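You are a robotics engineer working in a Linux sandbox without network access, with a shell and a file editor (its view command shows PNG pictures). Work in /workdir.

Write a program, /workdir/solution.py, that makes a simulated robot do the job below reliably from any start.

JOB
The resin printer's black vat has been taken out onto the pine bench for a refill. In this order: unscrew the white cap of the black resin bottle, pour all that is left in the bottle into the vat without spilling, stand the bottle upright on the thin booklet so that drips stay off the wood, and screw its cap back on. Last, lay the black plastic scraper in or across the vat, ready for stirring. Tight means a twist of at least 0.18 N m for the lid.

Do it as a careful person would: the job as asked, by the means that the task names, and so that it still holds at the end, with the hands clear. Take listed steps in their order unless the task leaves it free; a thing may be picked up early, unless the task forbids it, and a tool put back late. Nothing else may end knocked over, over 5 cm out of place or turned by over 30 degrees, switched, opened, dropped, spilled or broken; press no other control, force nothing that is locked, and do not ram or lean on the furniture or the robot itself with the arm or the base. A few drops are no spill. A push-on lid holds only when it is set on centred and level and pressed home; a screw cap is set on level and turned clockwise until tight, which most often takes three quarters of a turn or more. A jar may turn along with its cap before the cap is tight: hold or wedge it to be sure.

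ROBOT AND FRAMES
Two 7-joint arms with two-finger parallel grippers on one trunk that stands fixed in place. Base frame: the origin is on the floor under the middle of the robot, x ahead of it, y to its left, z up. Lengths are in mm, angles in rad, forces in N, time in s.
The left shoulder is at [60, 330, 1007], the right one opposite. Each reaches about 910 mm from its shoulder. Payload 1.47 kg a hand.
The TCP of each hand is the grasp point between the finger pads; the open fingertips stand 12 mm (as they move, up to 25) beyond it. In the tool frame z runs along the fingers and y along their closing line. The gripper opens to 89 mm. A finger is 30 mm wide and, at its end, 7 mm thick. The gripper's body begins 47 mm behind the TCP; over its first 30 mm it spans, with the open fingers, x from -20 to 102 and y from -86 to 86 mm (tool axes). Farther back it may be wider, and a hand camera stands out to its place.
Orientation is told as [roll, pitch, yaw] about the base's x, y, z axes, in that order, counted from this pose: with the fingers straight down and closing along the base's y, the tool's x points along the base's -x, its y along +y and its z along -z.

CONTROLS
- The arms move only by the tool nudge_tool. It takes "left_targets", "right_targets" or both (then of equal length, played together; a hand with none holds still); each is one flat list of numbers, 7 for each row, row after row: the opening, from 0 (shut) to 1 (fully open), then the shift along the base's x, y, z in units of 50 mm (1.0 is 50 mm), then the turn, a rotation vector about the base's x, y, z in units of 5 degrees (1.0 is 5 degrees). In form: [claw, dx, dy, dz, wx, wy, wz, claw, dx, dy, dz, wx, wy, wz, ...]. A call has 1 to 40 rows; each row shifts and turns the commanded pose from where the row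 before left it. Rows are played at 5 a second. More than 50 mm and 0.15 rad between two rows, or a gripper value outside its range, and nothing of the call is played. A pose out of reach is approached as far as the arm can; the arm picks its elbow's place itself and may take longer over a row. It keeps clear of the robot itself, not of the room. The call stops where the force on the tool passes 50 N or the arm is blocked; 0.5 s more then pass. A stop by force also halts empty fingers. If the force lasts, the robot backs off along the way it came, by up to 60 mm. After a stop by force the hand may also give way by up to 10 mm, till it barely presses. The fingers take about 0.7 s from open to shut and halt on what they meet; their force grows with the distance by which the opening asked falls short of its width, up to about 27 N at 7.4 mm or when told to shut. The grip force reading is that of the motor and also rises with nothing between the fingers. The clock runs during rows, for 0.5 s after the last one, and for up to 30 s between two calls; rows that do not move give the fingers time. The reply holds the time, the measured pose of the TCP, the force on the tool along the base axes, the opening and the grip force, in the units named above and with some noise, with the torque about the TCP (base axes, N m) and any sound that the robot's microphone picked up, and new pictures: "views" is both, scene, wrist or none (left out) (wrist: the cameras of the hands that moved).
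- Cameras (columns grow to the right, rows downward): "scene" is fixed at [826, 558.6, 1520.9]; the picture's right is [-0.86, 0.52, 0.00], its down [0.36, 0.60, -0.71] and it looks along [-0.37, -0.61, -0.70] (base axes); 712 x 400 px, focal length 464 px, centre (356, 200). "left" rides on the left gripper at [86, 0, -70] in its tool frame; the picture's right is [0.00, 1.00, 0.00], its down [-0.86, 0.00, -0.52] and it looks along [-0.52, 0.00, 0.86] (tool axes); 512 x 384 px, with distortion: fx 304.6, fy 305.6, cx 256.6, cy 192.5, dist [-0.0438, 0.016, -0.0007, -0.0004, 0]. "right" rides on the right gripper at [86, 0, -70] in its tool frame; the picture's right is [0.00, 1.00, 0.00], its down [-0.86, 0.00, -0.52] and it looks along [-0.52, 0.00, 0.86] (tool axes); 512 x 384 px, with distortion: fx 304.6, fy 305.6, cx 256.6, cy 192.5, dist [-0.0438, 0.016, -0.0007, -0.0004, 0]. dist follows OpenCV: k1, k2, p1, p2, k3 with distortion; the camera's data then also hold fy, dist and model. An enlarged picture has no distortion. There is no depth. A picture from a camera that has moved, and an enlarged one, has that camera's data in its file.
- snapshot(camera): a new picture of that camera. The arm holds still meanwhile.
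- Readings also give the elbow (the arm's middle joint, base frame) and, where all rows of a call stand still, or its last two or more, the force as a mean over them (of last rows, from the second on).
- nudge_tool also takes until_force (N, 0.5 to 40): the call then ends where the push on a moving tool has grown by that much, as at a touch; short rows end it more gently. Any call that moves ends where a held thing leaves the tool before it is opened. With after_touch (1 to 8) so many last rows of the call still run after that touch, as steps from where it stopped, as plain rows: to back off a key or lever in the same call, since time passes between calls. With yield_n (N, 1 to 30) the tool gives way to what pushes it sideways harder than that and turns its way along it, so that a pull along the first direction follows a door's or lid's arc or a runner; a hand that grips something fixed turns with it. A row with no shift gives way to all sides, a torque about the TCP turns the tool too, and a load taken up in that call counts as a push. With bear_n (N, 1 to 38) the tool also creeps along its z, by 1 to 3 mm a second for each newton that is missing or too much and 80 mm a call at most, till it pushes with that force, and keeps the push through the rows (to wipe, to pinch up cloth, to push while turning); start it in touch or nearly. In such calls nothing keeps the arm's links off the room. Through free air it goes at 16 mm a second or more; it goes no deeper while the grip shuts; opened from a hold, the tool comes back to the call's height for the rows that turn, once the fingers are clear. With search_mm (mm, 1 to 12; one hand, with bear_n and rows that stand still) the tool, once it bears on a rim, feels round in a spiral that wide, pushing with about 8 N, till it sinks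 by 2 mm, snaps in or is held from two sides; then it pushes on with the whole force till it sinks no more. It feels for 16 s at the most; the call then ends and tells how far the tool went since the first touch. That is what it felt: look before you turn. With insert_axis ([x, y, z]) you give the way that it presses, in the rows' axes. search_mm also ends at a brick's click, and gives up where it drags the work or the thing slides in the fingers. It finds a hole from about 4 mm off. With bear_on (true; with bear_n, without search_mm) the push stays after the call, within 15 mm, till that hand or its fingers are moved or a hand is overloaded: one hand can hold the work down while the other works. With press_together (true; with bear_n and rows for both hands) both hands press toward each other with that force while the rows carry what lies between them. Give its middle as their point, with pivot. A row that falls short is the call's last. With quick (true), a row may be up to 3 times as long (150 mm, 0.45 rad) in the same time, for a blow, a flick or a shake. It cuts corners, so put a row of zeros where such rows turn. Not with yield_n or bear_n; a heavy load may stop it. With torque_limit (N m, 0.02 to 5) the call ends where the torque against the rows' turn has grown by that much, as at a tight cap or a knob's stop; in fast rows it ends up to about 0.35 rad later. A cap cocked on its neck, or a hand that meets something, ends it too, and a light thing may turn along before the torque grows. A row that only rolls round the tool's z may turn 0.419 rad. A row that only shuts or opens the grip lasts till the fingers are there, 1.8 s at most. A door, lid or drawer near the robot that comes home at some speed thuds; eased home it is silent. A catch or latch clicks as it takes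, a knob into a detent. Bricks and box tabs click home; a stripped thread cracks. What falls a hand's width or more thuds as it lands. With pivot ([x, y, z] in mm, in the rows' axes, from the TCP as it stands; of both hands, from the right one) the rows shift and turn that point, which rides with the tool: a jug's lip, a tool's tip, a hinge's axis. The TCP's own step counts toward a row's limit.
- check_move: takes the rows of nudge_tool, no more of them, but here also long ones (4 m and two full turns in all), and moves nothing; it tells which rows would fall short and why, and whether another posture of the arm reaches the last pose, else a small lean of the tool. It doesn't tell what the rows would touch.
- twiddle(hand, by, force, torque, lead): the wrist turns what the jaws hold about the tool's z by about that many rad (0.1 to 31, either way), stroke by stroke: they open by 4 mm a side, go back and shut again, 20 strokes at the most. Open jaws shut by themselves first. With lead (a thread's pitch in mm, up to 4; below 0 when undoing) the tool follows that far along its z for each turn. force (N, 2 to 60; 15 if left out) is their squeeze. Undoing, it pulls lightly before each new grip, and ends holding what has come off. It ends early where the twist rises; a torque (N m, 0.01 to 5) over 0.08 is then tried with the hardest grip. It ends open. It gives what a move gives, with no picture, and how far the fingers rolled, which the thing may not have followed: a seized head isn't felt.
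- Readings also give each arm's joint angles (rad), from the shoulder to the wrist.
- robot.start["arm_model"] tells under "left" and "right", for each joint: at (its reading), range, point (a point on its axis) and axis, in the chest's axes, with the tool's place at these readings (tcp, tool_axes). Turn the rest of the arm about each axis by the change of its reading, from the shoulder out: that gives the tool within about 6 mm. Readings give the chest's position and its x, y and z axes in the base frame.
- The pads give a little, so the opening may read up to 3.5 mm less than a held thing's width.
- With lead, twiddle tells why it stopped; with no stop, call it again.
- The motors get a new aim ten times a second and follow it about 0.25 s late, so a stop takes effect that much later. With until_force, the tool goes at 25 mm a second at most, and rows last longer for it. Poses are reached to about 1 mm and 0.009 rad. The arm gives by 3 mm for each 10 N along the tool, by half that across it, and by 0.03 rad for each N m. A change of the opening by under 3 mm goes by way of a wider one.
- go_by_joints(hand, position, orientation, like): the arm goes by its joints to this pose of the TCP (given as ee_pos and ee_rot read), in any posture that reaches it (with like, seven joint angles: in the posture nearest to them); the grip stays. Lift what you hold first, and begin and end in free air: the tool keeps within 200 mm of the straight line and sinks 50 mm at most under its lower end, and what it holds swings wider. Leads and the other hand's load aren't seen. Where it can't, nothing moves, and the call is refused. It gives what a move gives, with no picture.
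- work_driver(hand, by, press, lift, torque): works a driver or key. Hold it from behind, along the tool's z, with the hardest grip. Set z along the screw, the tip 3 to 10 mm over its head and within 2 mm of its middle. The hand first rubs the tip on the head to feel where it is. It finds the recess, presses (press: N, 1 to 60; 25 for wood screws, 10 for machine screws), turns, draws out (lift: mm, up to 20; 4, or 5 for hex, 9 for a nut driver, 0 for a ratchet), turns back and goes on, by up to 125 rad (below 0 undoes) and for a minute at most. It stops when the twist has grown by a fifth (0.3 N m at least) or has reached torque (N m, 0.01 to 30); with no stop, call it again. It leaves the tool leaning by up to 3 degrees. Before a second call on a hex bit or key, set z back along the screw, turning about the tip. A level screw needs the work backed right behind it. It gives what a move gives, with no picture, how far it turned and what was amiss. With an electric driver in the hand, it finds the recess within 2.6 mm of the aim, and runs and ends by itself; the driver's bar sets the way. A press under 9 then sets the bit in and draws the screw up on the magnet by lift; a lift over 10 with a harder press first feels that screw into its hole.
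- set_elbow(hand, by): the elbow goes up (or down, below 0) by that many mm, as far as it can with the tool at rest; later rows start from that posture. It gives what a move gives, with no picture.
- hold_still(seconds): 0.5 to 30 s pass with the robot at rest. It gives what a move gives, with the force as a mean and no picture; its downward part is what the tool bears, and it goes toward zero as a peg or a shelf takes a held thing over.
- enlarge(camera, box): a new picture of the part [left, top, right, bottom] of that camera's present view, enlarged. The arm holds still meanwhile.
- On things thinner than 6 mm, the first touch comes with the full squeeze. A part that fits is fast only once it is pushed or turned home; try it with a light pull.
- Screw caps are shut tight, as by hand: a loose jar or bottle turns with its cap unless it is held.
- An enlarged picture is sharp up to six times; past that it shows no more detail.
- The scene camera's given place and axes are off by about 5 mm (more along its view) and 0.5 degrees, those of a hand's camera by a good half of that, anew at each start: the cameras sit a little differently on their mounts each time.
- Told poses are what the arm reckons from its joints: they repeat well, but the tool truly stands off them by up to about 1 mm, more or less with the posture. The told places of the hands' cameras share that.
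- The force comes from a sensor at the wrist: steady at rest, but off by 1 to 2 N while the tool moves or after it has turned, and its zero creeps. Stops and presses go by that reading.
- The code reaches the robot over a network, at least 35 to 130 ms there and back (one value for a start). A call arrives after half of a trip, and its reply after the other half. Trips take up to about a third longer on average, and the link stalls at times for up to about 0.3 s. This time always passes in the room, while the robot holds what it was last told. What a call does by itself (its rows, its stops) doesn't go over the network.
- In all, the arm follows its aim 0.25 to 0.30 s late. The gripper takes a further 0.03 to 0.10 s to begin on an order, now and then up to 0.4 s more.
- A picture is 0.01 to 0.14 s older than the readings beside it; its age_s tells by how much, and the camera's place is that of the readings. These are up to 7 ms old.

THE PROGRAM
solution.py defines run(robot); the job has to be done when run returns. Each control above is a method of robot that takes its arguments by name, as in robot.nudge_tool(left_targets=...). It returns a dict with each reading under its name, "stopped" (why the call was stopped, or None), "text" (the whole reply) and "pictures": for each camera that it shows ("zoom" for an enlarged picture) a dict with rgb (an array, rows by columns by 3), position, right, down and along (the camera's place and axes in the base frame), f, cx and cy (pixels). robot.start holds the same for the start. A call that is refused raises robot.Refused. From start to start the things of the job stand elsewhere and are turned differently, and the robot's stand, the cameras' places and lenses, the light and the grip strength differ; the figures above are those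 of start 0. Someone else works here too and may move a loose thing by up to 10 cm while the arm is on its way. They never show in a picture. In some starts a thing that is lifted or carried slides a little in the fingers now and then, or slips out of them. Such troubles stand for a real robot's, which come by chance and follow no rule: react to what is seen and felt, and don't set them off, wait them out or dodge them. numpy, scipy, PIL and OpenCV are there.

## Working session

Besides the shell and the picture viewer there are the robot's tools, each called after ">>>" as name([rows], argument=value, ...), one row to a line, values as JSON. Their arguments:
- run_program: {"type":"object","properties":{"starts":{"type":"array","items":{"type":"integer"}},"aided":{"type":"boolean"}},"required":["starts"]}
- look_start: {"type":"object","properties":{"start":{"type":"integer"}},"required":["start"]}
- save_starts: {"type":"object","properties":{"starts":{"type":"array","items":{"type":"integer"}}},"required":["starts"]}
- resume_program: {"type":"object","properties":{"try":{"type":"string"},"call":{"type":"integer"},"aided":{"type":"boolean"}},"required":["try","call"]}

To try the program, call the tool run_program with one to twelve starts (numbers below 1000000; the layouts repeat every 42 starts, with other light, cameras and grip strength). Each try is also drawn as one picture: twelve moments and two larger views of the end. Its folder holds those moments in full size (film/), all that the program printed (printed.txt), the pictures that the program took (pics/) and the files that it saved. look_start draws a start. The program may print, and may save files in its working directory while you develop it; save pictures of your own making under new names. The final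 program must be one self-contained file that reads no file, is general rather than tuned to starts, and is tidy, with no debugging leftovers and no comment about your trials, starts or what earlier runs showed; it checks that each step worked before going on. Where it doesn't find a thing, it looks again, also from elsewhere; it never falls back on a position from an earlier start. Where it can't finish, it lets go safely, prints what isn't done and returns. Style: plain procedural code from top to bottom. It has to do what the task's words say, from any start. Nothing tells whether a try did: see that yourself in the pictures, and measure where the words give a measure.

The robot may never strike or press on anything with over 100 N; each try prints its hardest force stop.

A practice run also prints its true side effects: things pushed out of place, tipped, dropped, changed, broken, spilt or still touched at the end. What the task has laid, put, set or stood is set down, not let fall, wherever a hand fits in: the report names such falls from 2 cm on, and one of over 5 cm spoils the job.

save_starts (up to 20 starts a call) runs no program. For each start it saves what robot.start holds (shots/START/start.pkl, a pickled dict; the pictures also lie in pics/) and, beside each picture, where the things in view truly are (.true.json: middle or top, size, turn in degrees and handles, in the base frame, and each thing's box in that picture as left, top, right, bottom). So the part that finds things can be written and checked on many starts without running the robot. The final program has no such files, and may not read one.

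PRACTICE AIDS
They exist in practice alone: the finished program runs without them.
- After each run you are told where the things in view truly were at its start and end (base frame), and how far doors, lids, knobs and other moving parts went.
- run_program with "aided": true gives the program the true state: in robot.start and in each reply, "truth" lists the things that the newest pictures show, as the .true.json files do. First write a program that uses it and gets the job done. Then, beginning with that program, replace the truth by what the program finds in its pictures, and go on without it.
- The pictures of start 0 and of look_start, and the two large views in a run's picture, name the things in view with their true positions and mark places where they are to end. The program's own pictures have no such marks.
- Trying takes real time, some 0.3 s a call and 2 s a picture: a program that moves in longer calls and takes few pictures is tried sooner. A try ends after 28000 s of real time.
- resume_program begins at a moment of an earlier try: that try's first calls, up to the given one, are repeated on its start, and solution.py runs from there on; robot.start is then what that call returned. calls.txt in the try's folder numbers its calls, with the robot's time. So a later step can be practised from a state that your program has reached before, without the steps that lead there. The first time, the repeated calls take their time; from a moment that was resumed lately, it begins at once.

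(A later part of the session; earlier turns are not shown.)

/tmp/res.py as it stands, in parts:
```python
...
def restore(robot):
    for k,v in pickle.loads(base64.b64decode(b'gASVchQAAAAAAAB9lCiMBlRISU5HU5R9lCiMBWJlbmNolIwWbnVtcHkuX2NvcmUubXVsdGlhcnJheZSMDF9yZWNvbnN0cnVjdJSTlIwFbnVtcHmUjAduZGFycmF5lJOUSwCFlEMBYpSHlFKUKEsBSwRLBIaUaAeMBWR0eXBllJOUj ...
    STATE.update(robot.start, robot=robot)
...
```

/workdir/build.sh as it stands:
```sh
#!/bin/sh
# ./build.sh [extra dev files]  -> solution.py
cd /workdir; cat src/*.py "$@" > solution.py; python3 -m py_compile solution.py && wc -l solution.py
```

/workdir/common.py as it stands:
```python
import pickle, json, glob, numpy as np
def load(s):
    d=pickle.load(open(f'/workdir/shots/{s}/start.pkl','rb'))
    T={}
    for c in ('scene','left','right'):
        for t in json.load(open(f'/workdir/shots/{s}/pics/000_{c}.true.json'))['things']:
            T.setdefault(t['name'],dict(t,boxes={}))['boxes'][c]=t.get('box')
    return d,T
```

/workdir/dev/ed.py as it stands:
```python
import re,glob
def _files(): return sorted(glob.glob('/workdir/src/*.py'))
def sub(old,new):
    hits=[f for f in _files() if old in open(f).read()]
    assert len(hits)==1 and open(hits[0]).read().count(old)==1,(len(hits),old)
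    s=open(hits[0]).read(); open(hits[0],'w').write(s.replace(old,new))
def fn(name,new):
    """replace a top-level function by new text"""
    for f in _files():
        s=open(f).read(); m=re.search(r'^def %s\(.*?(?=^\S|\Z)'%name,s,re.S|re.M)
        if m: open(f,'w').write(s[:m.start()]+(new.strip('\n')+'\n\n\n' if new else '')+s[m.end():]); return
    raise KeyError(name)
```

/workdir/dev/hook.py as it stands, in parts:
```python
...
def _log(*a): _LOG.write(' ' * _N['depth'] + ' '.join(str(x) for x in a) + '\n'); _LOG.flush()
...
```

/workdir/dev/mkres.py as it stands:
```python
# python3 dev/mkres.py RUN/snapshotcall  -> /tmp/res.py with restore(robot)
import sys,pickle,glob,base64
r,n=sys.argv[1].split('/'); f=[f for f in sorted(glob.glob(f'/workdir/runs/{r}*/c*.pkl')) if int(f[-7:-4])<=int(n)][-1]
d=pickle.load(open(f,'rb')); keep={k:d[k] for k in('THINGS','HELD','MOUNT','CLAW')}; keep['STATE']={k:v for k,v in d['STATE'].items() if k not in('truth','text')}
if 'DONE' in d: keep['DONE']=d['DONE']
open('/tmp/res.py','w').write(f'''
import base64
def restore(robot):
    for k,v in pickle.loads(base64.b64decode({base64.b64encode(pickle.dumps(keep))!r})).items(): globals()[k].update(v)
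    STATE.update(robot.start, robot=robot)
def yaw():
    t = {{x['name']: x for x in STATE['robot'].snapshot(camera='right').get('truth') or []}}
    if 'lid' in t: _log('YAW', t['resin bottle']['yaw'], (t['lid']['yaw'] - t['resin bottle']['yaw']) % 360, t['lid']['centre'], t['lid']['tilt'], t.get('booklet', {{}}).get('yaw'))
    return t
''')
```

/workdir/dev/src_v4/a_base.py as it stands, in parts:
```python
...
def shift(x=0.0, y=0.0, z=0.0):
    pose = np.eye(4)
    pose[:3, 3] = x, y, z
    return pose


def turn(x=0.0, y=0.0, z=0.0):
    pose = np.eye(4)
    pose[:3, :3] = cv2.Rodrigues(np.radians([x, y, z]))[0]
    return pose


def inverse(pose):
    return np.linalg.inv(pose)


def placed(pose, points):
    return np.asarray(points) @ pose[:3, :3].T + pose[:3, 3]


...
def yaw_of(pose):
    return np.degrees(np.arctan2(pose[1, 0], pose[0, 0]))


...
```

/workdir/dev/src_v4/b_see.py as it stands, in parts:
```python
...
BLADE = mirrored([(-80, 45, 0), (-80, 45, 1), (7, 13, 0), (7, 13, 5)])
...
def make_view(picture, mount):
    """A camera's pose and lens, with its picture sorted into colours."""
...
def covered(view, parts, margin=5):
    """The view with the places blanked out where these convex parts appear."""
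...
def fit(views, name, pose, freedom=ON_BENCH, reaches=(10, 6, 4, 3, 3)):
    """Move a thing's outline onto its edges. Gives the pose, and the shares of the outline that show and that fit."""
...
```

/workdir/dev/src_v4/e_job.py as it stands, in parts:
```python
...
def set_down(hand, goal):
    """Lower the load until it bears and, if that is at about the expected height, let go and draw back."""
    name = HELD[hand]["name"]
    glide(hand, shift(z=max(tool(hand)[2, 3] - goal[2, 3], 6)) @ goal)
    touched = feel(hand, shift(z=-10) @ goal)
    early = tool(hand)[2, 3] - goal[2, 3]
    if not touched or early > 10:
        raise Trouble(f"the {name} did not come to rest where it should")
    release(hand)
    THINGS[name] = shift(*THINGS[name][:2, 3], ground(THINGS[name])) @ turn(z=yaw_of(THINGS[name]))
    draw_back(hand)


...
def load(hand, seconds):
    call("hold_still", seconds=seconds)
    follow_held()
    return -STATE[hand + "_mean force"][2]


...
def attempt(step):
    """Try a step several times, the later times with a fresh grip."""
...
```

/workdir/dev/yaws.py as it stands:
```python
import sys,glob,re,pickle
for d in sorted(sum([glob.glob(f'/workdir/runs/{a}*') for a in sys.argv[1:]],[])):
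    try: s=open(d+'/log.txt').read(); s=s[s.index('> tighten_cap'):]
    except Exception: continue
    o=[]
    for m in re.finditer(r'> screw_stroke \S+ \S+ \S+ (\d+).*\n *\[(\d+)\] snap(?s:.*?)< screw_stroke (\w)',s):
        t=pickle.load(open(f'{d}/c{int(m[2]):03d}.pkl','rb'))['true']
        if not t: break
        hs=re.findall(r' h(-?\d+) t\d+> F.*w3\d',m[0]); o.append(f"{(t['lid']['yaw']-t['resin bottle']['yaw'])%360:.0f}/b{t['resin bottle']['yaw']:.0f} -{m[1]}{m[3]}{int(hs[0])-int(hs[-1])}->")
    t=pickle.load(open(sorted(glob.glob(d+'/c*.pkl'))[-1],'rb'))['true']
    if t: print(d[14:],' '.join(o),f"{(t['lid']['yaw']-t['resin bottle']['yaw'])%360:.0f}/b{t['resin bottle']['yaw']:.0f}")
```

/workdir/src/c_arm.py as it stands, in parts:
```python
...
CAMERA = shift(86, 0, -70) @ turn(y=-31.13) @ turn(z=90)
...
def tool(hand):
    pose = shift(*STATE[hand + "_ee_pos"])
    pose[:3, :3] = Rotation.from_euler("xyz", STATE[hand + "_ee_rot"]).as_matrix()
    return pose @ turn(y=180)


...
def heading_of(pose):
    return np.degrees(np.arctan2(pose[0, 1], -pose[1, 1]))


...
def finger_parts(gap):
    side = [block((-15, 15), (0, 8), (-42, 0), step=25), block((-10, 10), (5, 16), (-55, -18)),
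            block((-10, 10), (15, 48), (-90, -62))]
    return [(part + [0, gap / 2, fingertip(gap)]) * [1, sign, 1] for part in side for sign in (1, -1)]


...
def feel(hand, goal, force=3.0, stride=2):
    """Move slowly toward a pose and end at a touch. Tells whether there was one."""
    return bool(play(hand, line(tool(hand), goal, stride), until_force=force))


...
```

```bash
cd /workdir; python3 - <<'E'
exec(open('/workdir/dev/off.py').read())
import json
fs=[f for f in sorted(glob.glob('/workdir/runs/033_start39/pics/*_right.png')) if 286<int(f.split('/')[-1][:3])<333]
for f in fs:
    j=json.load(open(f[:-3]+'json')); P=shift(*j['position']); P[:3,:3]=np.column_stack([j['right'],j['down'],j['along']]); T=P@inverse(CAMERA)
    print(f.split('/')[-1][:3],T[:3,3].round(),round(heading_of(T)),end='; ')
ims=[cv2.resize(cv2.imread(f'runs/033_start39/pics/{n}_right.png'),(340,255)) for n in('323','325','331')]
cv2.imwrite('/tmp/m.png',(255*(np.hstack(ims)/255)**.7).astype(np.uint8))
E
```

```text
291 [821. -38. 881.] 15; 293 [823. -38. 858.] 16; 295 [825. -37. 847.] 16; 297 [827. -37. 834.] 16; 301 [821. -39. 881.] 16; 304 [825.  -7. 880.] 15; 306 [830.  -5. 858.] 15; 308 [832.  -5. 845.] 15; 310 [834.  -4. 834.] 15; 312 [837.  -3. 823.] 15; 314 [839.  -2. 809.] 15; 316 [839.  -2. 811.] 15; 318 [839.  -3. 828.] 15; 321 [774. -30. 859.] 15; 323 [605. -46. 860.] 89; 325 [666. -14. 860.] 90; 326 [666. -14. 860.] 90; 328 [666. -14. 860.] 90; 331 [661.  -9. 861.] 94; 332 [660.  -9. 861.] 94; 
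```

View /tmp/m.png

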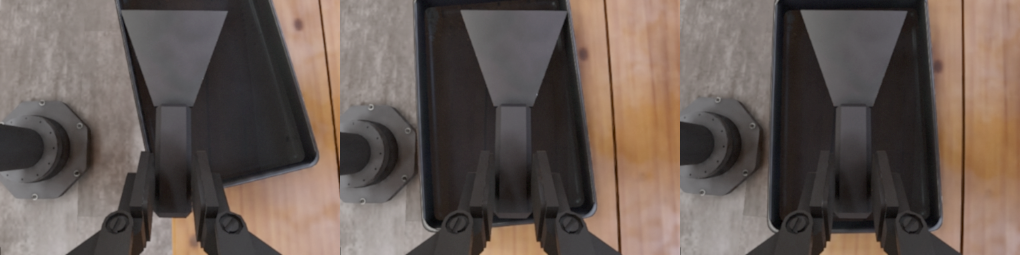

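```bash
cd /workdir; grep "MOVED" runs/034_start39/log.txt | cut -c1-100 | head -3; for r in runs/029_* runs/030_*; do grep -h "MOVED" $r/log.txt | awk -v r=${r##*t} '{printf "%s:%s%s ", r,$3,$4}' | cut -c1-100; done | tr '\n' ' '; python3 - <<'E'
exec(open('/workdir/dev/off.py').read())
import json
print()
for n in ('318','321','323','325','331'):
    f=f'/workdir/runs/033_start39/pics/{n}_right.png'; j=json.load(open(f[:-3]+'json')); j['rgb']=cv2.imread(f)[...,::-1].copy(); v=make_view(j,np.eye(4)); T=v['pose']@inverse(CAMERA)
    v=covered(v,[placed(T,p) for p in finger_parts(24)])
    if n=='318': S0=fit([v],'scraper',shift(872,8,797)@turn(z=-165),(20,20,0,0,0,5),(24,14,8,4,3))[0]; H=inverse(T)@S0
    S,_,q=fit([v],'scraper',T@H,(8,3,1,0,3,3),(10,6,4,3)); V,s,q2=fit([covered(v,[placed(S,BLADE)])],'vat',shift(663,53,780)@turn(z=92),reaches=(24,14,8,4,3))
    print(n,'tip z',placed(S,[-80,0,0])[2].round(),round(q,2),'vat',V[:2,3].round(),round(yaw_of(V)),round(s,2),round(q2,2))
E
```

```text
 ## MOVED resin bottle [890.0, -214.0, 877.0] [901.0, -211.0, 863.0] 0
45:plasticscraper 45:plasticscraper  47:plasticscraper  56:resinbottle  62:plasticscraper 62:plasticscraper  66:resinbottle 66:plasticscraper  68:plasticscraper 68:plasticscraper  
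318 tip z 798.0 0.97 vat [663.  53.] 92 0.0 0.0
321 tip z 829.0 0.94 vat [660.  53.] 89 0.13 0.89
323 tip z 823.0 0.21 vat [672.  55.] 90 0.44 0.55
325 tip z 823.0 0.09 vat [658.  55.] 94 0.6 0.76
331 tip z 823.0 0.01 vat [658.  55.] 95 0.64 0.69
```

```bash
cd /workdir; ./build.sh dev/hook.py
```

```text
1631 solution.py
```

>>> run_program(starts=[33,52,53,59,60,61,64,69,71,110], aided=true)

```text
start 33: the program ran to its end; ended at 529 s after 293 calls; force stops 0; side effects: none; picture: runs/035_start33/film.png
truly, at the start (base frame, mm): resin bottle middle [727.0, 167.0, 859.0], turned -154.0 degrees; resin vat middle [670.0, 0.0, 795.0], turned 90.0 degrees; booklet middle [699.0, -237.0, 782.0], turned 3.0 degrees; plastic scraper middle [848.0, -219.0, 786.0], turned 105.0 degrees
truly, at the end (base frame, mm): resin bottle middle [696.0, -237.0, 863.0], turned 162.0 degrees; resin vat middle [670.0, 0.0, 795.0], turned 90.0 degrees; booklet middle [696.0, -237.0, 782.0], turned 2.0 degrees; plastic scraper middle [670.0, -3.0, 793.0], turned -90.0 degrees; lid middle [696.0, -237.0, 938.0], turned 169.0 degrees; tile case front clasp middle [856.0, 443.0, 966.0], turned to -0.0 degrees (shut 0.0, open 60.0); wooden tile middle [812.0, 493.0, 938.0], turned -8.0 degrees; plywood card middle [787.0, 322.0, 806.0], turned 1.0 degrees; plywood card middle [790.0, 323.0, 802.0], turned 1.0 degrees; plywood card middle [790.0, 323.0, 798.0], turned -1.0 degrees; plywood card middle [790.0, 324.0, 794.0], turned 0.0 degrees; plywood card middle [787.0, 322.0, 790.0], turned -1.0 degrees; plywood card middle [788.0, 321.0, 786.0], turned 0.0 degrees
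truly, parts that move: tile case front clasp turns from 0 (shut) to 60 (open) degrees: -0 at the start, -0 to -0 on the way, -0 at the end; wash and cure station door turns from 0 (shut) to 110 (open) degrees: 0 at the start, 0 to 0 on the way, 0 at the end; wash and cure station power switch turns from -7 (shut) to 7 (open) degrees: -7 at the start, -7 to -7 on the way, -7 at the end; wash and cure station start button slides from 0 (shut) to 3 (open) mm: -0 at the start, -0 to -0 on the way, -0 at the end; wash and cure station mode dial turns from 0 (shut) to 70 (open) degrees: -0 at the start, -0 to -0 on the way, -0 at the end; resin printer print button slides from 0 (shut) to 3 (open) mm: -0 at the start, -0 to -0 on the way, -0 at the end
calls 293 time 527.8

start 52: the program ran to its end; ended at 628 s after 348 calls; force stops 0; side effects: none; picture: runs/035_start52/film.png
truly, at the start (base frame, mm): resin bottle middle [861.0, 57.0, 859.0], turned -161.0 degrees; resin vat middle [670.0, 0.0, 795.0], turned 90.0 degrees; booklet middle [848.0, -258.0, 782.0], turned -89.0 degrees; plastic scraper middle [903.0, -142.0, 786.0], turned 1.0 degrees
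truly, at the end (base frame, mm): resin bottle middle [846.0, -258.0, 863.0], turned 121.0 degrees; resin vat middle [670.0, 0.0, 795.0], turned 90.0 degrees; booklet middle [846.0, -258.0, 782.0], turned -90.0 degrees; plastic scraper middle [668.0, 3.0, 793.0], turned 90.0 degrees; lid middle [846.0, -258.0, 938.0], turned 133.0 degrees; tile case front clasp middle [856.0, 443.0, 966.0], turned to -0.0 degrees (shut 0.0, open 60.0); wooden tile middle [812.0, 493.0, 938.0], turned -8.0 degrees; plywood card middle [787.0, 322.0, 806.0], turned 1.0 degrees; plywood card middle [790.0, 323.0, 802.0], turned 1.0 degrees; plywood card middle [790.0, 323.0, 798.0], turned -1.0 degrees; plywood card middle [790.0, 324.0, 794.0], turned 0.0 degrees; plywood card middle [787.0, 322.0, 790.0], turned -1.0 degrees; plywood card middle [788.0, 321.0, 786.0], turned 0.0 degrees
truly, parts that move: tile case front clasp turns from 0 (shut) to 60 (open) degrees: -0 at the start, -0 to -0 on the way, -0 at the end; wash and cure station door turns from 0 (shut) to 110 (open) degrees: 0 at the start, 0 to 0 on the way, 0 at the end; wash and cure station power switch turns from -7 (shut) to 7 (open) degrees: -7 at the start, -7 to -7 on the way, -7 at the end; wash and cure station start button slides from 0 (shut) to 3 (open) mm: -0 at the start, -0 to -0 on the way, -0 at the end; wash and cure station mode dial turns from 0 (shut) to 70 (open) degrees: -0 at the start, -0 to -0 on the way, -0 at the end
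calls 348 time 626.7

start 53: the program ran to its end; ended at 649 s after 366 calls; force stops 0; side effects: none; picture: runs/035_start53/film.png
truly, at the start (base frame, mm): resin bottle middle [887.0, 159.0, 859.0], turned 102.0 degrees; resin vat middle [620.0, 50.0, 795.0], turned 90.0 degrees; booklet middle [645.0, -206.0, 782.0], turned 62.0 degrees; plastic scraper middle [900.0, -131.0, 786.0], turned 96.0 degrees
truly, at the end (base frame, mm): resin bottle middle [633.0, -205.0, 863.0], turned -22.0 degrees; resin vat middle [620.0, 50.0, 795.0], turned 90.0 degrees; booklet middle [642.0, -206.0, 782.0], turned 61.0 degrees; plastic scraper middle [621.0, 52.0, 793.0], turned -88.0 degrees; lid middle [633.0, -205.0, 938.0], turned -11.0 degrees; tile case front clasp middle [806.0, 493.0, 966.0], turned to -0.0 degrees (shut 0.0, open 60.0); plywood card middle [737.0, 372.0, 806.0], turned 1.0 degrees; plywood card middle [740.0, 373.0, 802.0], turned 1.0 degrees; plywood card middle [740.0, 373.0, 798.0], turned -1.0 degrees; wash and cure station door middle [951.0, 52.0, 1127.0], turned to 0.0 degrees (shut 0.0, open 110.0); plywood card middle [740.0, 374.0, 794.0], turned 0.0 degrees; wooden tile middle [762.0, 543.0, 938.0], turned -8.0 degrees; plywood card middle [737.0, 372.0, 790.0], turned -1.0 degrees; plywood card middle [738.0, 371.0, 786.0], turned 0.0 degrees; plywood card middle [740.0, 372.0, 782.0], turned 1.0 degrees
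truly, parts that move: tile case front clasp turns from 0 (shut) to 60 (open) degrees: -0 at the start, -0 to -0 on the way, -0 at the end; wash and cure station door turns from 0 (shut) to 110 (open) degrees: 0 at the start, 0 to 0 on the way, 0 at the end; wash and cure station power switch turns from -7 (shut) to 7 (open) degrees: -7 at the start, -7 to -7 on the way, -7 at the end; wash and cure station start button slides from 0 (shut) to 3 (open) mm: -0 at the start, -0 to -0 on the way, -0 at the end; wash and cure station mode dial turns from 0 (shut) to 70 (open) degrees: -0 at the start, -0 to -0 on the way, -0 at the end; resin printer print button slides from 0 (shut) to 3 (open) mm: -0 at the start, -0 to -0 on the way, -0 at the end
calls 366 time 648.0

start 59: the program ran to its end; ended at 469 s after 277 calls; force stops 0; side effects: none; picture: runs/035_start59/film.png
truly, at the start (base frame, mm): resin bottle middle [776.0, 215.0, 859.0], turned 65.0 degrees; resin vat middle [620.0, 50.0, 795.0], turned 90.0 degrees; booklet middle [648.0, -205.0, 782.0], turned 43.0 degrees; plastic scraper middle [792.0, -6.0, 786.0], turned 128.0 degrees; lid middle [776.0, 215.0, 933.0], turned 64.0 degrees
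truly, at the end (base frame, mm): resin bottle middle [635.0, -203.0, 863.0], turned 8.0 degrees; resin vat middle [620.0, 50.0, 795.0], turned 90.0 degrees; booklet middle [646.0, -205.0, 782.0], turned 42.0 degrees; plastic scraper middle [618.0, 54.0, 793.0], turned 89.0 degrees; lid middle [635.0, -203.0, 938.0], turned 6.0 degrees; plywood card middle [737.0, 372.0, 806.0], turned 1.0 degrees; plywood card middle [740.0, 373.0, 802.0], turned 1.0 degrees; plywood card middle [740.0, 373.0, 798.0], turned -1.0 degrees; wash and cure station door middle [951.0, 52.0, 1127.0], turned to 0.0 degrees (shut 0.0, open 110.0); plywood card middle [740.0, 374.0, 794.0], turned 0.0 degrees; plywood card middle [737.0, 372.0, 790.0], turned -1.0 degrees; plywood card middle [738.0, 371.0, 786.0], turned 0.0 degrees; plywood card middle [740.0, 372.0, 782.0], turned 1.0 degrees
truly, parts that move: wash and cure station door turns from 0 (shut) to 110 (open) degrees: 0 at the start, 0 to 0 on the way, 0 at the end; wash and cure station mode dial turns from 0 (shut) to 70 (open) degrees: -0 at the start, -0 to -0 on the way, -0 at the end; resin printer print button slides from 0 (shut) to 3 (open) mm: -0 at the start, -0 to -0 on the way, -0 at the end; wash and cure station start button slides from 0 (shut) to 3 (open) mm: -0 at the start, -0 to -0 on the way, -0 at the end; wash and cure station power switch turns from -7 (shut) to 7 (open) degrees: -7 at the start, -7 to -7 on the way, -7 at the end; tile case front clasp turns from 0 (shut) to 60 (open) degrees: -0 at the start, -0 to -0 on the way, -0 at the end
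calls 277 time 468.2

start 60: the program ran to its end; ended at 528 s after 303 calls; force stops 0; side effects: none; picture: runs/035_start60/film.png
truly, at the start (base frame, mm): resin bottle middle [644.0, 206.0, 859.0], turned -80.0 degrees; resin vat middle [610.0, 29.0, 795.0], turned -163.0 degrees; booklet middle [668.0, -174.0, 782.0], turned 34.0 degrees; plastic scraper middle [824.0, -49.0, 786.0], turned 81.0 degrees; lid middle [644.0, 206.0, 933.0], turned -80.0 degrees
truly, at the end (base frame, mm): resin bottle middle [669.0, -170.0, 863.0], turned -132.0 degrees; resin vat middle [610.0, 29.0, 795.0], turned -163.0 degrees; booklet middle [665.0, -174.0, 782.0], turned 33.0 degrees; plastic scraper middle [611.0, 26.0, 793.0], turned -163.0 degrees; lid middle [669.0, -170.0, 938.0], turned -120.0 degrees; wash and cure station door middle [901.0, 52.0, 1127.0], turned to 0.0 degrees (shut 0.0, open 110.0); plywood card middle [687.0, 372.0, 806.0], turned 1.0 degrees; plywood card middle [690.0, 373.0, 802.0], turned 1.0 degrees; plywood card middle [690.0, 373.0, 798.0], turned -1.0 degrees; plywood card middle [687.0, 372.0, 790.0], turned -1.0 degrees; plywood card middle [688.0, 371.0, 786.0], turned 0.0 degrees; plywood card middle [690.0, 372.0, 782.0], turned 1.0 degrees
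truly, parts that move: wash and cure station door turns from 0 (shut) to 110 (open) degrees: 0 at the start, 0 to 0 on the way, 0 at the end; wash and cure station start button slides from 0 (shut) to 3 (open) mm: -0 at the start, -0 to -0 on the way, -0 at the end; wash and cure station power switch turns from -7 (shut) to 7 (open) degrees: -7 at the start, -7 to -7 on the way, -7 at the end; wash and cure station mode dial turns from 0 (shut) to 70 (open) degrees: -0 at the start, -0 to -0 on the way, -0 at the end; resin printer print button slides from 0 (shut) to 3 (open) mm: -0 at the start, -0 to -0 on the way, -0 at the end; tile case front clasp turns from 0 (shut) to 60 (open) degrees: -0 at the start, -0 to -0 on the way, -0 at the end
scraper into vat: the scraper slipped in the left hand
calls 303 time 526.9

start 61: the program ran to its end; ended at 494 s after 275 calls; force stops 0; side effects: none; picture: runs/035_start61/film.png
truly, at the start (base frame, mm): resin bottle middle [838.0, 178.0, 859.0], turned -66.0 degrees; resin vat middle [640.0, 47.0, 795.0], turned 2.0 degrees; booklet middle [759.0, -258.0, 782.0], turned 175.0 degrees; plastic scraper middle [797.0, -116.0, 786.0], turned 7.0 degrees
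truly, at the end (base frame, mm): resin bottle middle [754.0, -259.0, 863.0], turned -138.0 degrees; resin vat middle [640.0, 47.0, 795.0], turned 2.0 degrees; booklet middle [757.0, -257.0, 782.0], turned 175.0 degrees; plastic scraper middle [639.0, 42.0, 793.0], turned 2.0 degrees; lid middle [754.0, -259.0, 938.0], turned -119.0 degrees; tile case front clasp middle [806.0, 443.0, 966.0], turned to -0.0 degrees (shut 0.0, open 60.0); wooden tile middle [762.0, 493.0, 938.0], turned -8.0 degrees; plywood card middle [737.0, 322.0, 806.0], turned 1.0 degrees; plywood card middle [740.0, 323.0, 802.0], turned 1.0 degrees; plywood card middle [740.0, 323.0, 798.0], turned -1.0 degrees; plywood card middle [740.0, 324.0, 794.0], turned 0.0 degrees; plywood card middle [737.0, 322.0, 790.0], turned -1.0 degrees; wooden tile middle [812.0, 486.0, 938.0], turned -8.0 degrees; clear tile case lid middle [815.0, 510.0, 973.0], turned -8.0 degrees; plywood card middle [738.0, 321.0, 786.0], turned 0.0 degrees; plywood card middle [740.0, 322.0, 782.0], turned 1.0 degrees
truly, parts that move: tile case front clasp turns from 0 (shut) to 60 (open) degrees: -0 at the start, -0 to -0 on the way, -0 at the end; wash and cure station door turns from 0 (shut) to 110 (open) degrees: 0 at the start, 0 to 0 on the way, 0 at the end; wash and cure station mode dial turns from 0 (shut) to 70 (open) degrees: -0 at the start, -0 to -0 on the way, -0 at the end; resin printer print button slides from 0 (shut) to 3 (open) mm: -0 at the start, -0 to -0 on the way, -0 at the end; wash and cure station start button slides from 0 (shut) to 3 (open) mm: -0 at the start, -0 to -0 on the way, -0 at the end; wash and cure station power switch turns from -7 (shut) to 7 (open) degrees: -7 at the start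, -7 to -7 on the way, -7 at the end
calls 275 time 492.8

start 64: the program ran to its end; ended at 478 s after 273 calls; force stops 0; side effects: none; picture: runs/035_start64/film.png
truly, at the start (base frame, mm): resin bottle middle [685.0, 312.0, 859.0], turned 176.0 degrees; resin vat middle [620.0, 100.0, 795.0], turned 90.0 degrees; booklet middle [809.0, -161.0, 782.0], turned -4.0 degrees; plastic scraper middle [623.0, -86.0, 786.0], turned -177.0 degrees
truly, at the end (base frame, mm): resin bottle middle [806.0, -162.0, 863.0], turned 121.0 degrees; resin vat middle [620.0, 100.0, 795.0], turned 90.0 degrees; booklet middle [807.0, -161.0, 782.0], turned -5.0 degrees; plastic scraper middle [623.0, 100.0, 793.0], turned -90.0 degrees; lid middle [806.0, -162.0, 938.0], turned -161.0 degrees; wash and cure station door middle [951.0, 102.0, 1127.0], turned to 0.0 degrees (shut 0.0, open 110.0); plywood card middle [737.0, 422.0, 806.0], turned 1.0 degrees; plywood card middle [740.0, 423.0, 802.0], turned 1.0 degrees; plywood card middle [740.0, 423.0, 798.0], turned -1.0 degrees
truly, parts that move: wash and cure station door turns from 0 (shut) to 110 (open) degrees: 0 at the start, 0 to 0 on the way, 0 at the end; wash and cure station mode dial turns from 0 (shut) to 70 (open) degrees: -0 at the start, -0 to -0 on the way, -0 at the end; resin printer print button slides from 0 (shut) to 3 (open) mm: -0 at the start, -0 to -0 on the way, -0 at the end; wash and cure station start button slides from 0 (shut) to 3 (open) mm: -0 at the start, -0 to -0 on the way, -0 at the end; wash and cure station power switch turns from -7 (shut) to 7 (open) degrees: -7 at the start, -7 to -7 on the way, -7 at the end; tile case front clasp turns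 from 0 (shut) to 60 (open) degrees: -0 at the start, -0 to -0 on the way, -0 at the end
calls 273 time 477.4

start 69: the program ran to its end; ended at 478 s after 260 calls; force stops 0; side effects: none; picture: runs/035_start69/film.png
truly, at the start (base frame, mm): resin bottle middle [703.0, 95.0, 859.0], turned -106.0 degrees; resin vat middle [570.0, 0.0, 795.0], turned 90.0 degrees; booklet middle [715.0, -242.0, 782.0], turned 68.0 degrees; plastic scraper middle [726.0, -105.0, 786.0], turned 0.0 degrees; pipe reducer middle [662.0, 672.0, 842.0], turned 0.0 degrees; wooden tile middle [719.0, 541.0, 938.0], turned -8.0 degrees; wooden tile middle [712.0, 493.0, 938.0], turned -8.0 degrees; clear offcut box lid middle [745.0, 525.0, 920.0], turned -4.0 degrees; wood block middle [685.0, 555.0, 810.0], turned -6.0 degrees; clear tile case lid middle [765.0, 510.0, 973.0], turned -8.0 degrees; clear tile case middle [765.0, 510.0, 946.0], turned -8.0 degrees; wood block middle [685.0, 495.0, 817.0], turned -3.0 degrees; clear offcut box middle [741.0, 525.0, 847.0], turned -4.0 degrees; wood block middle [745.0, 555.0, 816.0], turned -5.0 degrees; wood block middle [745.0, 495.0, 825.0], turned -1.0 degrees; wood block middle [805.0, 555.0, 809.0], turned -7.0 degrees
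truly, at the end (base frame, mm): resin bottle middle [705.0, -238.0, 863.0], turned -158.0 degrees; resin vat middle [570.0, 0.0, 795.0], turned 90.0 degrees; booklet middle [712.0, -241.0, 782.0], turned 66.0 degrees; plastic scraper middle [567.0, -2.0, 793.0], turned 89.0 degrees; lid middle [705.0, -238.0, 938.0], turned -147.0 degrees; tile case front clasp middle [756.0, 443.0, 966.0], turned to -0.0 degrees (shut 0.0, open 60.0); wooden tile middle [712.0, 493.0, 938.0], turned -8.0 degrees; plywood card middle [687.0, 322.0, 806.0], turned 1.0 degrees; plywood card middle [690.0, 323.0, 802.0], turned 1.0 degrees; wooden tile middle [762.0, 486.0, 938.0], turned -8.0 degrees; clear tile case lid middle [765.0, 510.0, 973.0], turned -8.0 degrees; plywood card middle [690.0, 323.0, 798.0], turned -1.0 degrees; plywood card middle [690.0, 324.0, 794.0], turned 0.0 degrees; plywood card middle [687.0, 322.0, 790.0], turned -1.0 degrees; plywood card middle [688.0, 321.0, 786.0], turned 0.0 degrees; plywood card middle [690.0, 322.0, 782.0], turned 1.0 degrees
truly, parts that move: wash and cure station door turns from 0 (shut) to 110 (open) degrees: 0 at the start, 0 to 0 on the way, 0 at the end; wash and cure station mode dial turns from 0 (shut) to 70 (open) degrees: -0 at the start, -0 to -0 on the way, -0 at the end; tile case front clasp turns from 0 (shut) to 60 (open) degrees: -0 at the start, -0 to -0 on the way, -0 at the end; wash and cure station start button slides from 0 (shut) to 3 (open) mm: -0 at the start, -0 to -0 on the way, -0 at the end; wash and cure station power switch turns from -7 (shut) to 7 (open) degrees: -7 at the start, -7 to -7 on the way, -7 at the end; resin printer print button slides from 0 (shut) to 3 (open) mm: -0 at the start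, -0 to -0 on the way, -0 at the end
calls 260 time 477.2

start 71: the program ran to its end; ended at 518 s after 279 calls; force stops 0; side effects: none; picture: runs/035_start71/film.png
truly, at the start (base frame, mm): resin bottle middle [756.0, 179.0, 859.0], turned 2.0 degrees; resin vat middle [596.0, 33.0, 795.0], turned -86.0 degrees; booklet middle [783.0, -204.0, 782.0], turned -170.0 degrees; plastic scraper middle [776.0, -57.0, 786.0], turned 11.0 degrees; lid middle [756.0, 179.0, 933.0], turned 2.0 degrees
truly, at the end (base frame, mm): resin bottle middle [783.0, -201.0, 863.0], turned -42.0 degrees; resin vat middle [596.0, 33.0, 795.0], turned -86.0 degrees; booklet middle [781.0, -203.0, 782.0], turned -171.0 degrees; plastic scraper middle [595.0, 38.0, 793.0], turned 94.0 degrees; lid middle [783.0, -201.0, 938.0], turned -32.0 degrees; tile case front clasp middle [756.0, 493.0, 966.0], turned to -0.0 degrees (shut 0.0, open 60.0); wash and cure station door middle [901.0, 52.0, 1127.0], turned to 0.0 degrees (shut 0.0, open 110.0); plywood card middle [687.0, 372.0, 806.0], turned 1.0 degrees; plywood card middle [690.0, 373.0, 802.0], turned 1.0 degrees; plywood card middle [690.0, 373.0, 798.0], turned -1.0 degrees; wooden tile middle [712.0, 543.0, 938.0], turned -8.0 degrees; plywood card middle [690.0, 374.0, 794.0], turned 0.0 degrees; plywood card middle [687.0, 372.0, 790.0], turned -1.0 degrees; plywood card middle [688.0, 371.0, 786.0], turned 0.0 degrees; plywood card middle [690.0, 372.0, 782.0], turned 1.0 degrees; wooden tile middle [762.0, 536.0, 938.0], turned -8.0 degrees
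truly, parts that move: wash and cure station door turns from 0 (shut) to 110 (open) degrees: 0 at the start, 0 to 0 on the way, 0 at the end; tile case front clasp turns from 0 (shut) to 60 (open) degrees: -0 at the start, -0 to -0 on the way, -0 at the end; wash and cure station mode dial turns from 0 (shut) to 70 (open) degrees: -0 at the start, -0 to -0 on the way, -0 at the end; wash and cure station start button slides from 0 (shut) to 3 (open) mm: -0 at the start, -0 to -0 on the way, -0 at the end; wash and cure station power switch turns from -7 (shut) to 7 (open) degrees: -7 at the start, -7 to -7 on the way, -7 at the end; resin printer print button slides from 0 (shut) to 3 (open) mm: -0 at the start, -0 to -0 on the way, -0 at the end
calls 279 time 517.2

start 110: the program ran to its end; ended at 591 s after 354 calls; force stops 0; side effects: none; picture: runs/035_start110/film.png
truly, at the start (base frame, mm): resin bottle middle [813.0, 82.0, 859.0], turned -17.0 degrees; resin vat middle [620.0, 0.0, 795.0], turned 90.0 degrees; booklet middle [742.0, -250.0, 782.0], turned 81.0 degrees; plastic scraper middle [846.0, -84.0, 786.0], turned -84.0 degrees
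truly, at the end (base frame, mm): resin bottle middle [734.0, -246.0, 863.0], turned -43.0 degrees; resin vat middle [620.0, 0.0, 795.0], turned 90.0 degrees; booklet middle [737.0, -250.0, 782.0], turned 81.0 degrees; plastic scraper middle [621.0, 8.0, 793.0], turned 91.0 degrees; lid middle [734.0, -246.0, 938.0], turned -34.0 degrees; tile case front clasp middle [806.0, 443.0, 966.0], turned to -0.0 degrees (shut 0.0, open 60.0); wooden tile middle [762.0, 493.0, 938.0], turned -8.0 degrees; plywood card middle [737.0, 322.0, 806.0], turned 1.0 degrees; plywood card middle [740.0, 323.0, 802.0], turned 1.0 degrees; plywood card middle [740.0, 323.0, 798.0], turned -1.0 degrees; plywood card middle [740.0, 324.0, 794.0], turned 0.0 degrees; plywood card middle [737.0, 322.0, 790.0], turned -1.0 degrees; wooden tile middle [812.0, 486.0, 938.0], turned -8.0 degrees; clear tile case lid middle [815.0, 510.0, 973.0], turned -8.0 degrees; plywood card middle [738.0, 321.0, 786.0], turned 0.0 degrees; plywood card middle [740.0, 322.0, 782.0], turned 1.0 degrees
truly, parts that move: tile case front clasp turns from 0 (shut) to 60 (open) degrees: -0 at the start, -0 to -0 on the way, -0 at the end; wash and cure station door turns from 0 (shut) to 110 (open) degrees: 0 at the start, 0 to 0 on the way, 0 at the end; wash and cure station power switch turns from -7 (shut) to 7 (open) degrees: -7 at the start, -7 to -7 on the way, -7 at the end; wash and cure station start button slides from 0 (shut) to 3 (open) mm: -0 at the start, -0 to -0 on the way, -0 at the end; wash and cure station mode dial turns from 0 (shut) to 70 (open) degrees: -0 at the start, -0 to -0 on the way, -0 at the end; resin printer print button slides from 0 (shut) to 3 (open) mm: -0 at the start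, -0 to -0 on the way, -0 at the end
scraper into vat: the scraper did not come to rest where it should
scraper into vat: the scraper did not come to rest where it should
scraper into vat: the scraper did not come to rest where it should
let go: the scraper did not come to rest where it should
calls 354 time 589.7
```

```bash
cd /workdir; python3 dev/yaws.py 035_start64 035_start61 | cut -c1-260; ./ctx 035_start110 "did not come to rest" 16 3
```

```text
035_start61 282/b-112 -18F56-> 227/b-113 -18F57-> 173/b-116 -18F56-> 119/b-118 -18F55-> 65/b-119 -18T35-> 30/b-120 -30T10-> 22/b-121 -30T4-> 20/b-123 -32F16-> 19/b-138
035_start64 341/b143 -18F56-> 287/b141 -18F56-> 233/b139 -18F56-> 179/b137 -18F56-> 125/b135 -18T37-> 90/b134 -30T7-> 83/b134 -30T4-> 82/b131 -32T14-> 78/b121
 < 0 scraper <620,5,826 h91 t0> ERR [ 0. -0.2 6.6] -0.4 truetilt 9 [24.1 -0.3 36.8]
 [296] t508 r <620,36,856 h-89 t13> F[0.2,-0.03,-0.4] w24.2 
 < 0 scraper <621,4,826 h91 t0> ERR [-0.4 -0.2 6.5] -0.4 truetilt 9 [24.1 -0.3 36.8]
 < True vat <619,6,780 h90 t0> ERR [-1.4 5.6 0. ] 0.1
 < watch True 
 > set_down right <620,37,814 h-89 t13>
 [300] t509 r <620,37,856 h-89 t14> F[-0.02,-0.03,-0.27] w24.2 
 [301] t513 r <619,37,831 h-89 t14> F[0.0,0.1,-0.1] w24.2 stopped in row 16 force
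 !! set_down Trouble('the scraper did not come to rest where it should')
> recover
```

```bash
cd /workdir; ./lg 035_start110 286 350 | grep "STOP\|scraper <" | sed 's/ERR.*\] -\?[0-9.]* true/true/' | cut -c1-75 | uniq | head -30
```

```text
 < True scraper <796,-73,780 h-119 t0> ERR [-0.7 0.9 0. ] -0.1
 < 1 scraper <796,-72,780 h-119 t2> ERR [-0.8 1.4 0. ] -0.2 [23.8 -0.4 36.7
 < 0 scraper <796,-72,798 h-119 t2> ERR [0.1 1.6 0.3] -0.2 [24. -0.4 36.8]
 < 0 scraper <796,-72,826 h-119 t2> ERR [-0.8 1.7 -0.6] -0.1 [24.1 -0.3 36.
 < 0 scraper <620,5,826 h91 t0> truetilt 9 [24.1 -0.3 36.8]
 < 0 scraper <621,4,826 h91 t0> truetilt 9 [24.1 -0.3 36.8]
 [301] r <619,37,831 h-89 t14> F[0.0,0.1,-0.1] w24.2 STOP 16 force on the
 < 0 scraper <620,5,800 h91 t0> truetilt 8 [24.1 -0.3 36.8]
 < 2 scraper <616,3,896 h91 t1> truetilt 8 [22.2 -0.3 36.3]
 < 0 scraper <616,3,896 h91 t1> truetilt 8 [22.1 -0.3 36.2]
 < 0 scraper <620,6,826 h91 t1> truetilt 8 [22.1 -0.3 36.2]
 [312] r <619,34,832 h-89 t13> F[0.1,-0.1,0.5] w24.2 STOP 15 force on the
 < 0 scraper <620,4,801 h91 t0> truetilt 8 [22.1 -0.3 36.2]
 < 1 scraper <621,4,841 h90 t1> truetilt 8 [23.2 0.1 36.4]
 < 1 scraper <620,3,841 h91 t1> truetilt 8 [23.6 -0.3 36.5]
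 < 0 scraper <621,4,826 h90 t1> truetilt 8 [23.6 -0.3 36.5]
 [323] r <619,36,829 h-89 t13> F[0.2,0.3,0.3] w24.2 STOP 16 force on the
 < 0 scraper <620,4,799 h90 t0> truetilt 7 [23.6 -0.3 36.5]
 < 1 scraper <621,4,835 h91 t0> truetilt 7 [23.8 -0.9 36.5]
 < 6 scraper <605,-229,835 h90 t5> truetilt 11 [29.7 -0.5 37.9]
 < 1 scraper <605,-228,797 h90 t4> truetilt 8 [28.7 -0.4 37.7]
 [332] r <604,-184,817 h-90 t17> F[-0.2,0.2,-0.2] w24.2 STOP 7 force on the
 < 1 scraper <605,-222,798 h90 t1> truetilt 2 [28.1 -0.7 37.6]
 < 0 scraper <604,-222,826 h90 t1> truetilt 2 [27.9 -0.5 37.7]
 < 0 scraper <619,2,826 h91 t0> truetilt 3 [27.9 -0.5 37.7]
 < 0 scraper <620,5,826 h90 t1> truetilt 3 [27.9 -0.5 37.7]
 [346] r <619,42,820 h-89 t17> F[0.1,0.3,-0.2] w24.2 STOP 20 force on the
```

```bash
cd /workdir; cat > /tmp/e.py <<'E'
exec(open('/workdir/dev/ed.py').read())
sub('''    """Lower the load until it bears and, if that is at about the expected height, let go and draw back."""''','''    """Lower the load until it bears and, if that is at about the expected height, let go and draw back.
    A scraper that droops in the fingers is first pressed level."""''')
sub('''    early = tool(hand)[2, 3] - goal[2, 3]
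    if not touched or early > 10:''','''    if name == "scraper" and tool(hand)[2, 3] > goal[2, 3] + 7:
        touched = feel(hand, shift(z=-20) @ goal, 8)
    if not touched or tool(hand)[2, 3] > goal[2, 3] + 12:''')
E
python3 /tmp/e.py; python3 dev/mkres.py 035_start110/299; cat > /tmp/x.py <<'E'

def run(robot):
    restore(robot)
    try:
        print(attempt(scraper_into_vat), attempt(check_bottle))
    except Exception: _log(traceback.format_exc()); print(traceback.format_exc()[-600:])
E
./build.sh dev/hook.py /tmp/res.py /tmp/x.py
```

```text
1648 solution.py
```

>>> resume_program(try="035_start110", call=296, aided=true)

```text
start 110: the program ran to its end; ended at 528 s after 15 calls; force stops 0; side effects: none; picture: runs/036_start110/film.png
truly, at the start (base frame, mm): resin bottle middle [813.0, 82.0, 859.0], turned -17.0 degrees; resin vat middle [620.0, 0.0, 795.0], turned 90.0 degrees; booklet middle [742.0, -250.0, 782.0], turned 81.0 degrees; plastic scraper middle [846.0, -84.0, 786.0], turned -84.0 degrees
truly, at the end (base frame, mm): resin bottle middle [734.0, -246.0, 863.0], turned -43.0 degrees; resin vat middle [620.0, 0.0, 795.0], turned 90.0 degrees; booklet middle [737.0, -250.0, 782.0], turned 81.0 degrees; plastic scraper middle [621.0, 4.0, 793.0], turned 91.0 degrees; lid middle [734.0, -246.0, 938.0], turned -34.0 degrees; tile case front clasp middle [806.0, 443.0, 966.0], turned to -0.0 degrees (shut 0.0, open 60.0); wooden tile middle [762.0, 493.0, 938.0], turned -8.0 degrees; plywood card middle [737.0, 322.0, 806.0], turned 1.0 degrees; plywood card middle [740.0, 323.0, 802.0], turned 1.0 degrees; plywood card middle [740.0, 323.0, 798.0], turned -1.0 degrees; plywood card middle [740.0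, 324.0, 794.0], turned 0.0 degrees; plywood card middle [737.0, 322.0, 790.0], turned -1.0 degrees; wooden tile middle [812.0, 486.0, 938.0], turned -8.0 degrees; clear tile case lid middle [815.0, 510.0, 973.0], turned -8.0 degrees; plywood card middle [738.0, 321.0, 786.0], turned 0.0 degrees; plywood card middle [740.0, 322.0, 782.0], turned 1.0 degrees
truly, parts that move: tile case front clasp turns from 0 (shut) to 60 (open) degrees: -0 at the start, -0 to -0 on the way, -0 at the end; wash and cure station door turns from 0 (shut) to 110 (open) degrees: 0 at the start, 0 to 0 on the way, 0 at the end; wash and cure station power switch turns from -7 (shut) to 7 (open) degrees: -7 at the start, -7 to -7 on the way, -7 at the end; wash and cure station start button slides from 0 (shut) to 3 (open) mm: -0 at the start, -0 to -0 on the way, -0 at the end; wash and cure station mode dial turns from 0 (shut) to 70 (open) degrees: -0 at the start, -0 to -0 on the way, -0 at the end; resin printer print button slides from 0 (shut) to 3 (open) mm: -0 at the start, -0 to -0 on the way, -0 at the end
True True
```

```bash
cd /workdir; ./lg 036_start110 0 20 | grep -A6 "> set_down" | cut -c1-90; ./build.sh
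```

```text
 > set_down right <620,37,814 h-89 t13>
 [5] r <620,37,857 h-89 t14> F[-0.01,0.04,-0.31] w24.2 
 [6] r <620,36,833 h-89 t13> F[-0.1,-0.3,0.5] w24.2 STOP 15 force on the
 [7] r <620,36,815 h-89 t14> F[-0.3,-0.6,1.6] w24.2 STOP 15 force on the
 [8] r <620,36,814 h-89 t14> F[-0.07,-0.19,0.53] w42.1 
 [9] r <619,40,879 h-89 t14> F[0.1,-0.15,0.29] w42.1 
> check_bottle
1574 solution.py
```

```bash
cd /workdir && wc -l solution.py && awk 'length>120' solution.py | head && python -c "import ast;ast.parse(open('solution.py').read());print('ok')" && grep -n "open(\|truth\|hook" solution.py | head
```

```text
1574 solution.py
ok
```

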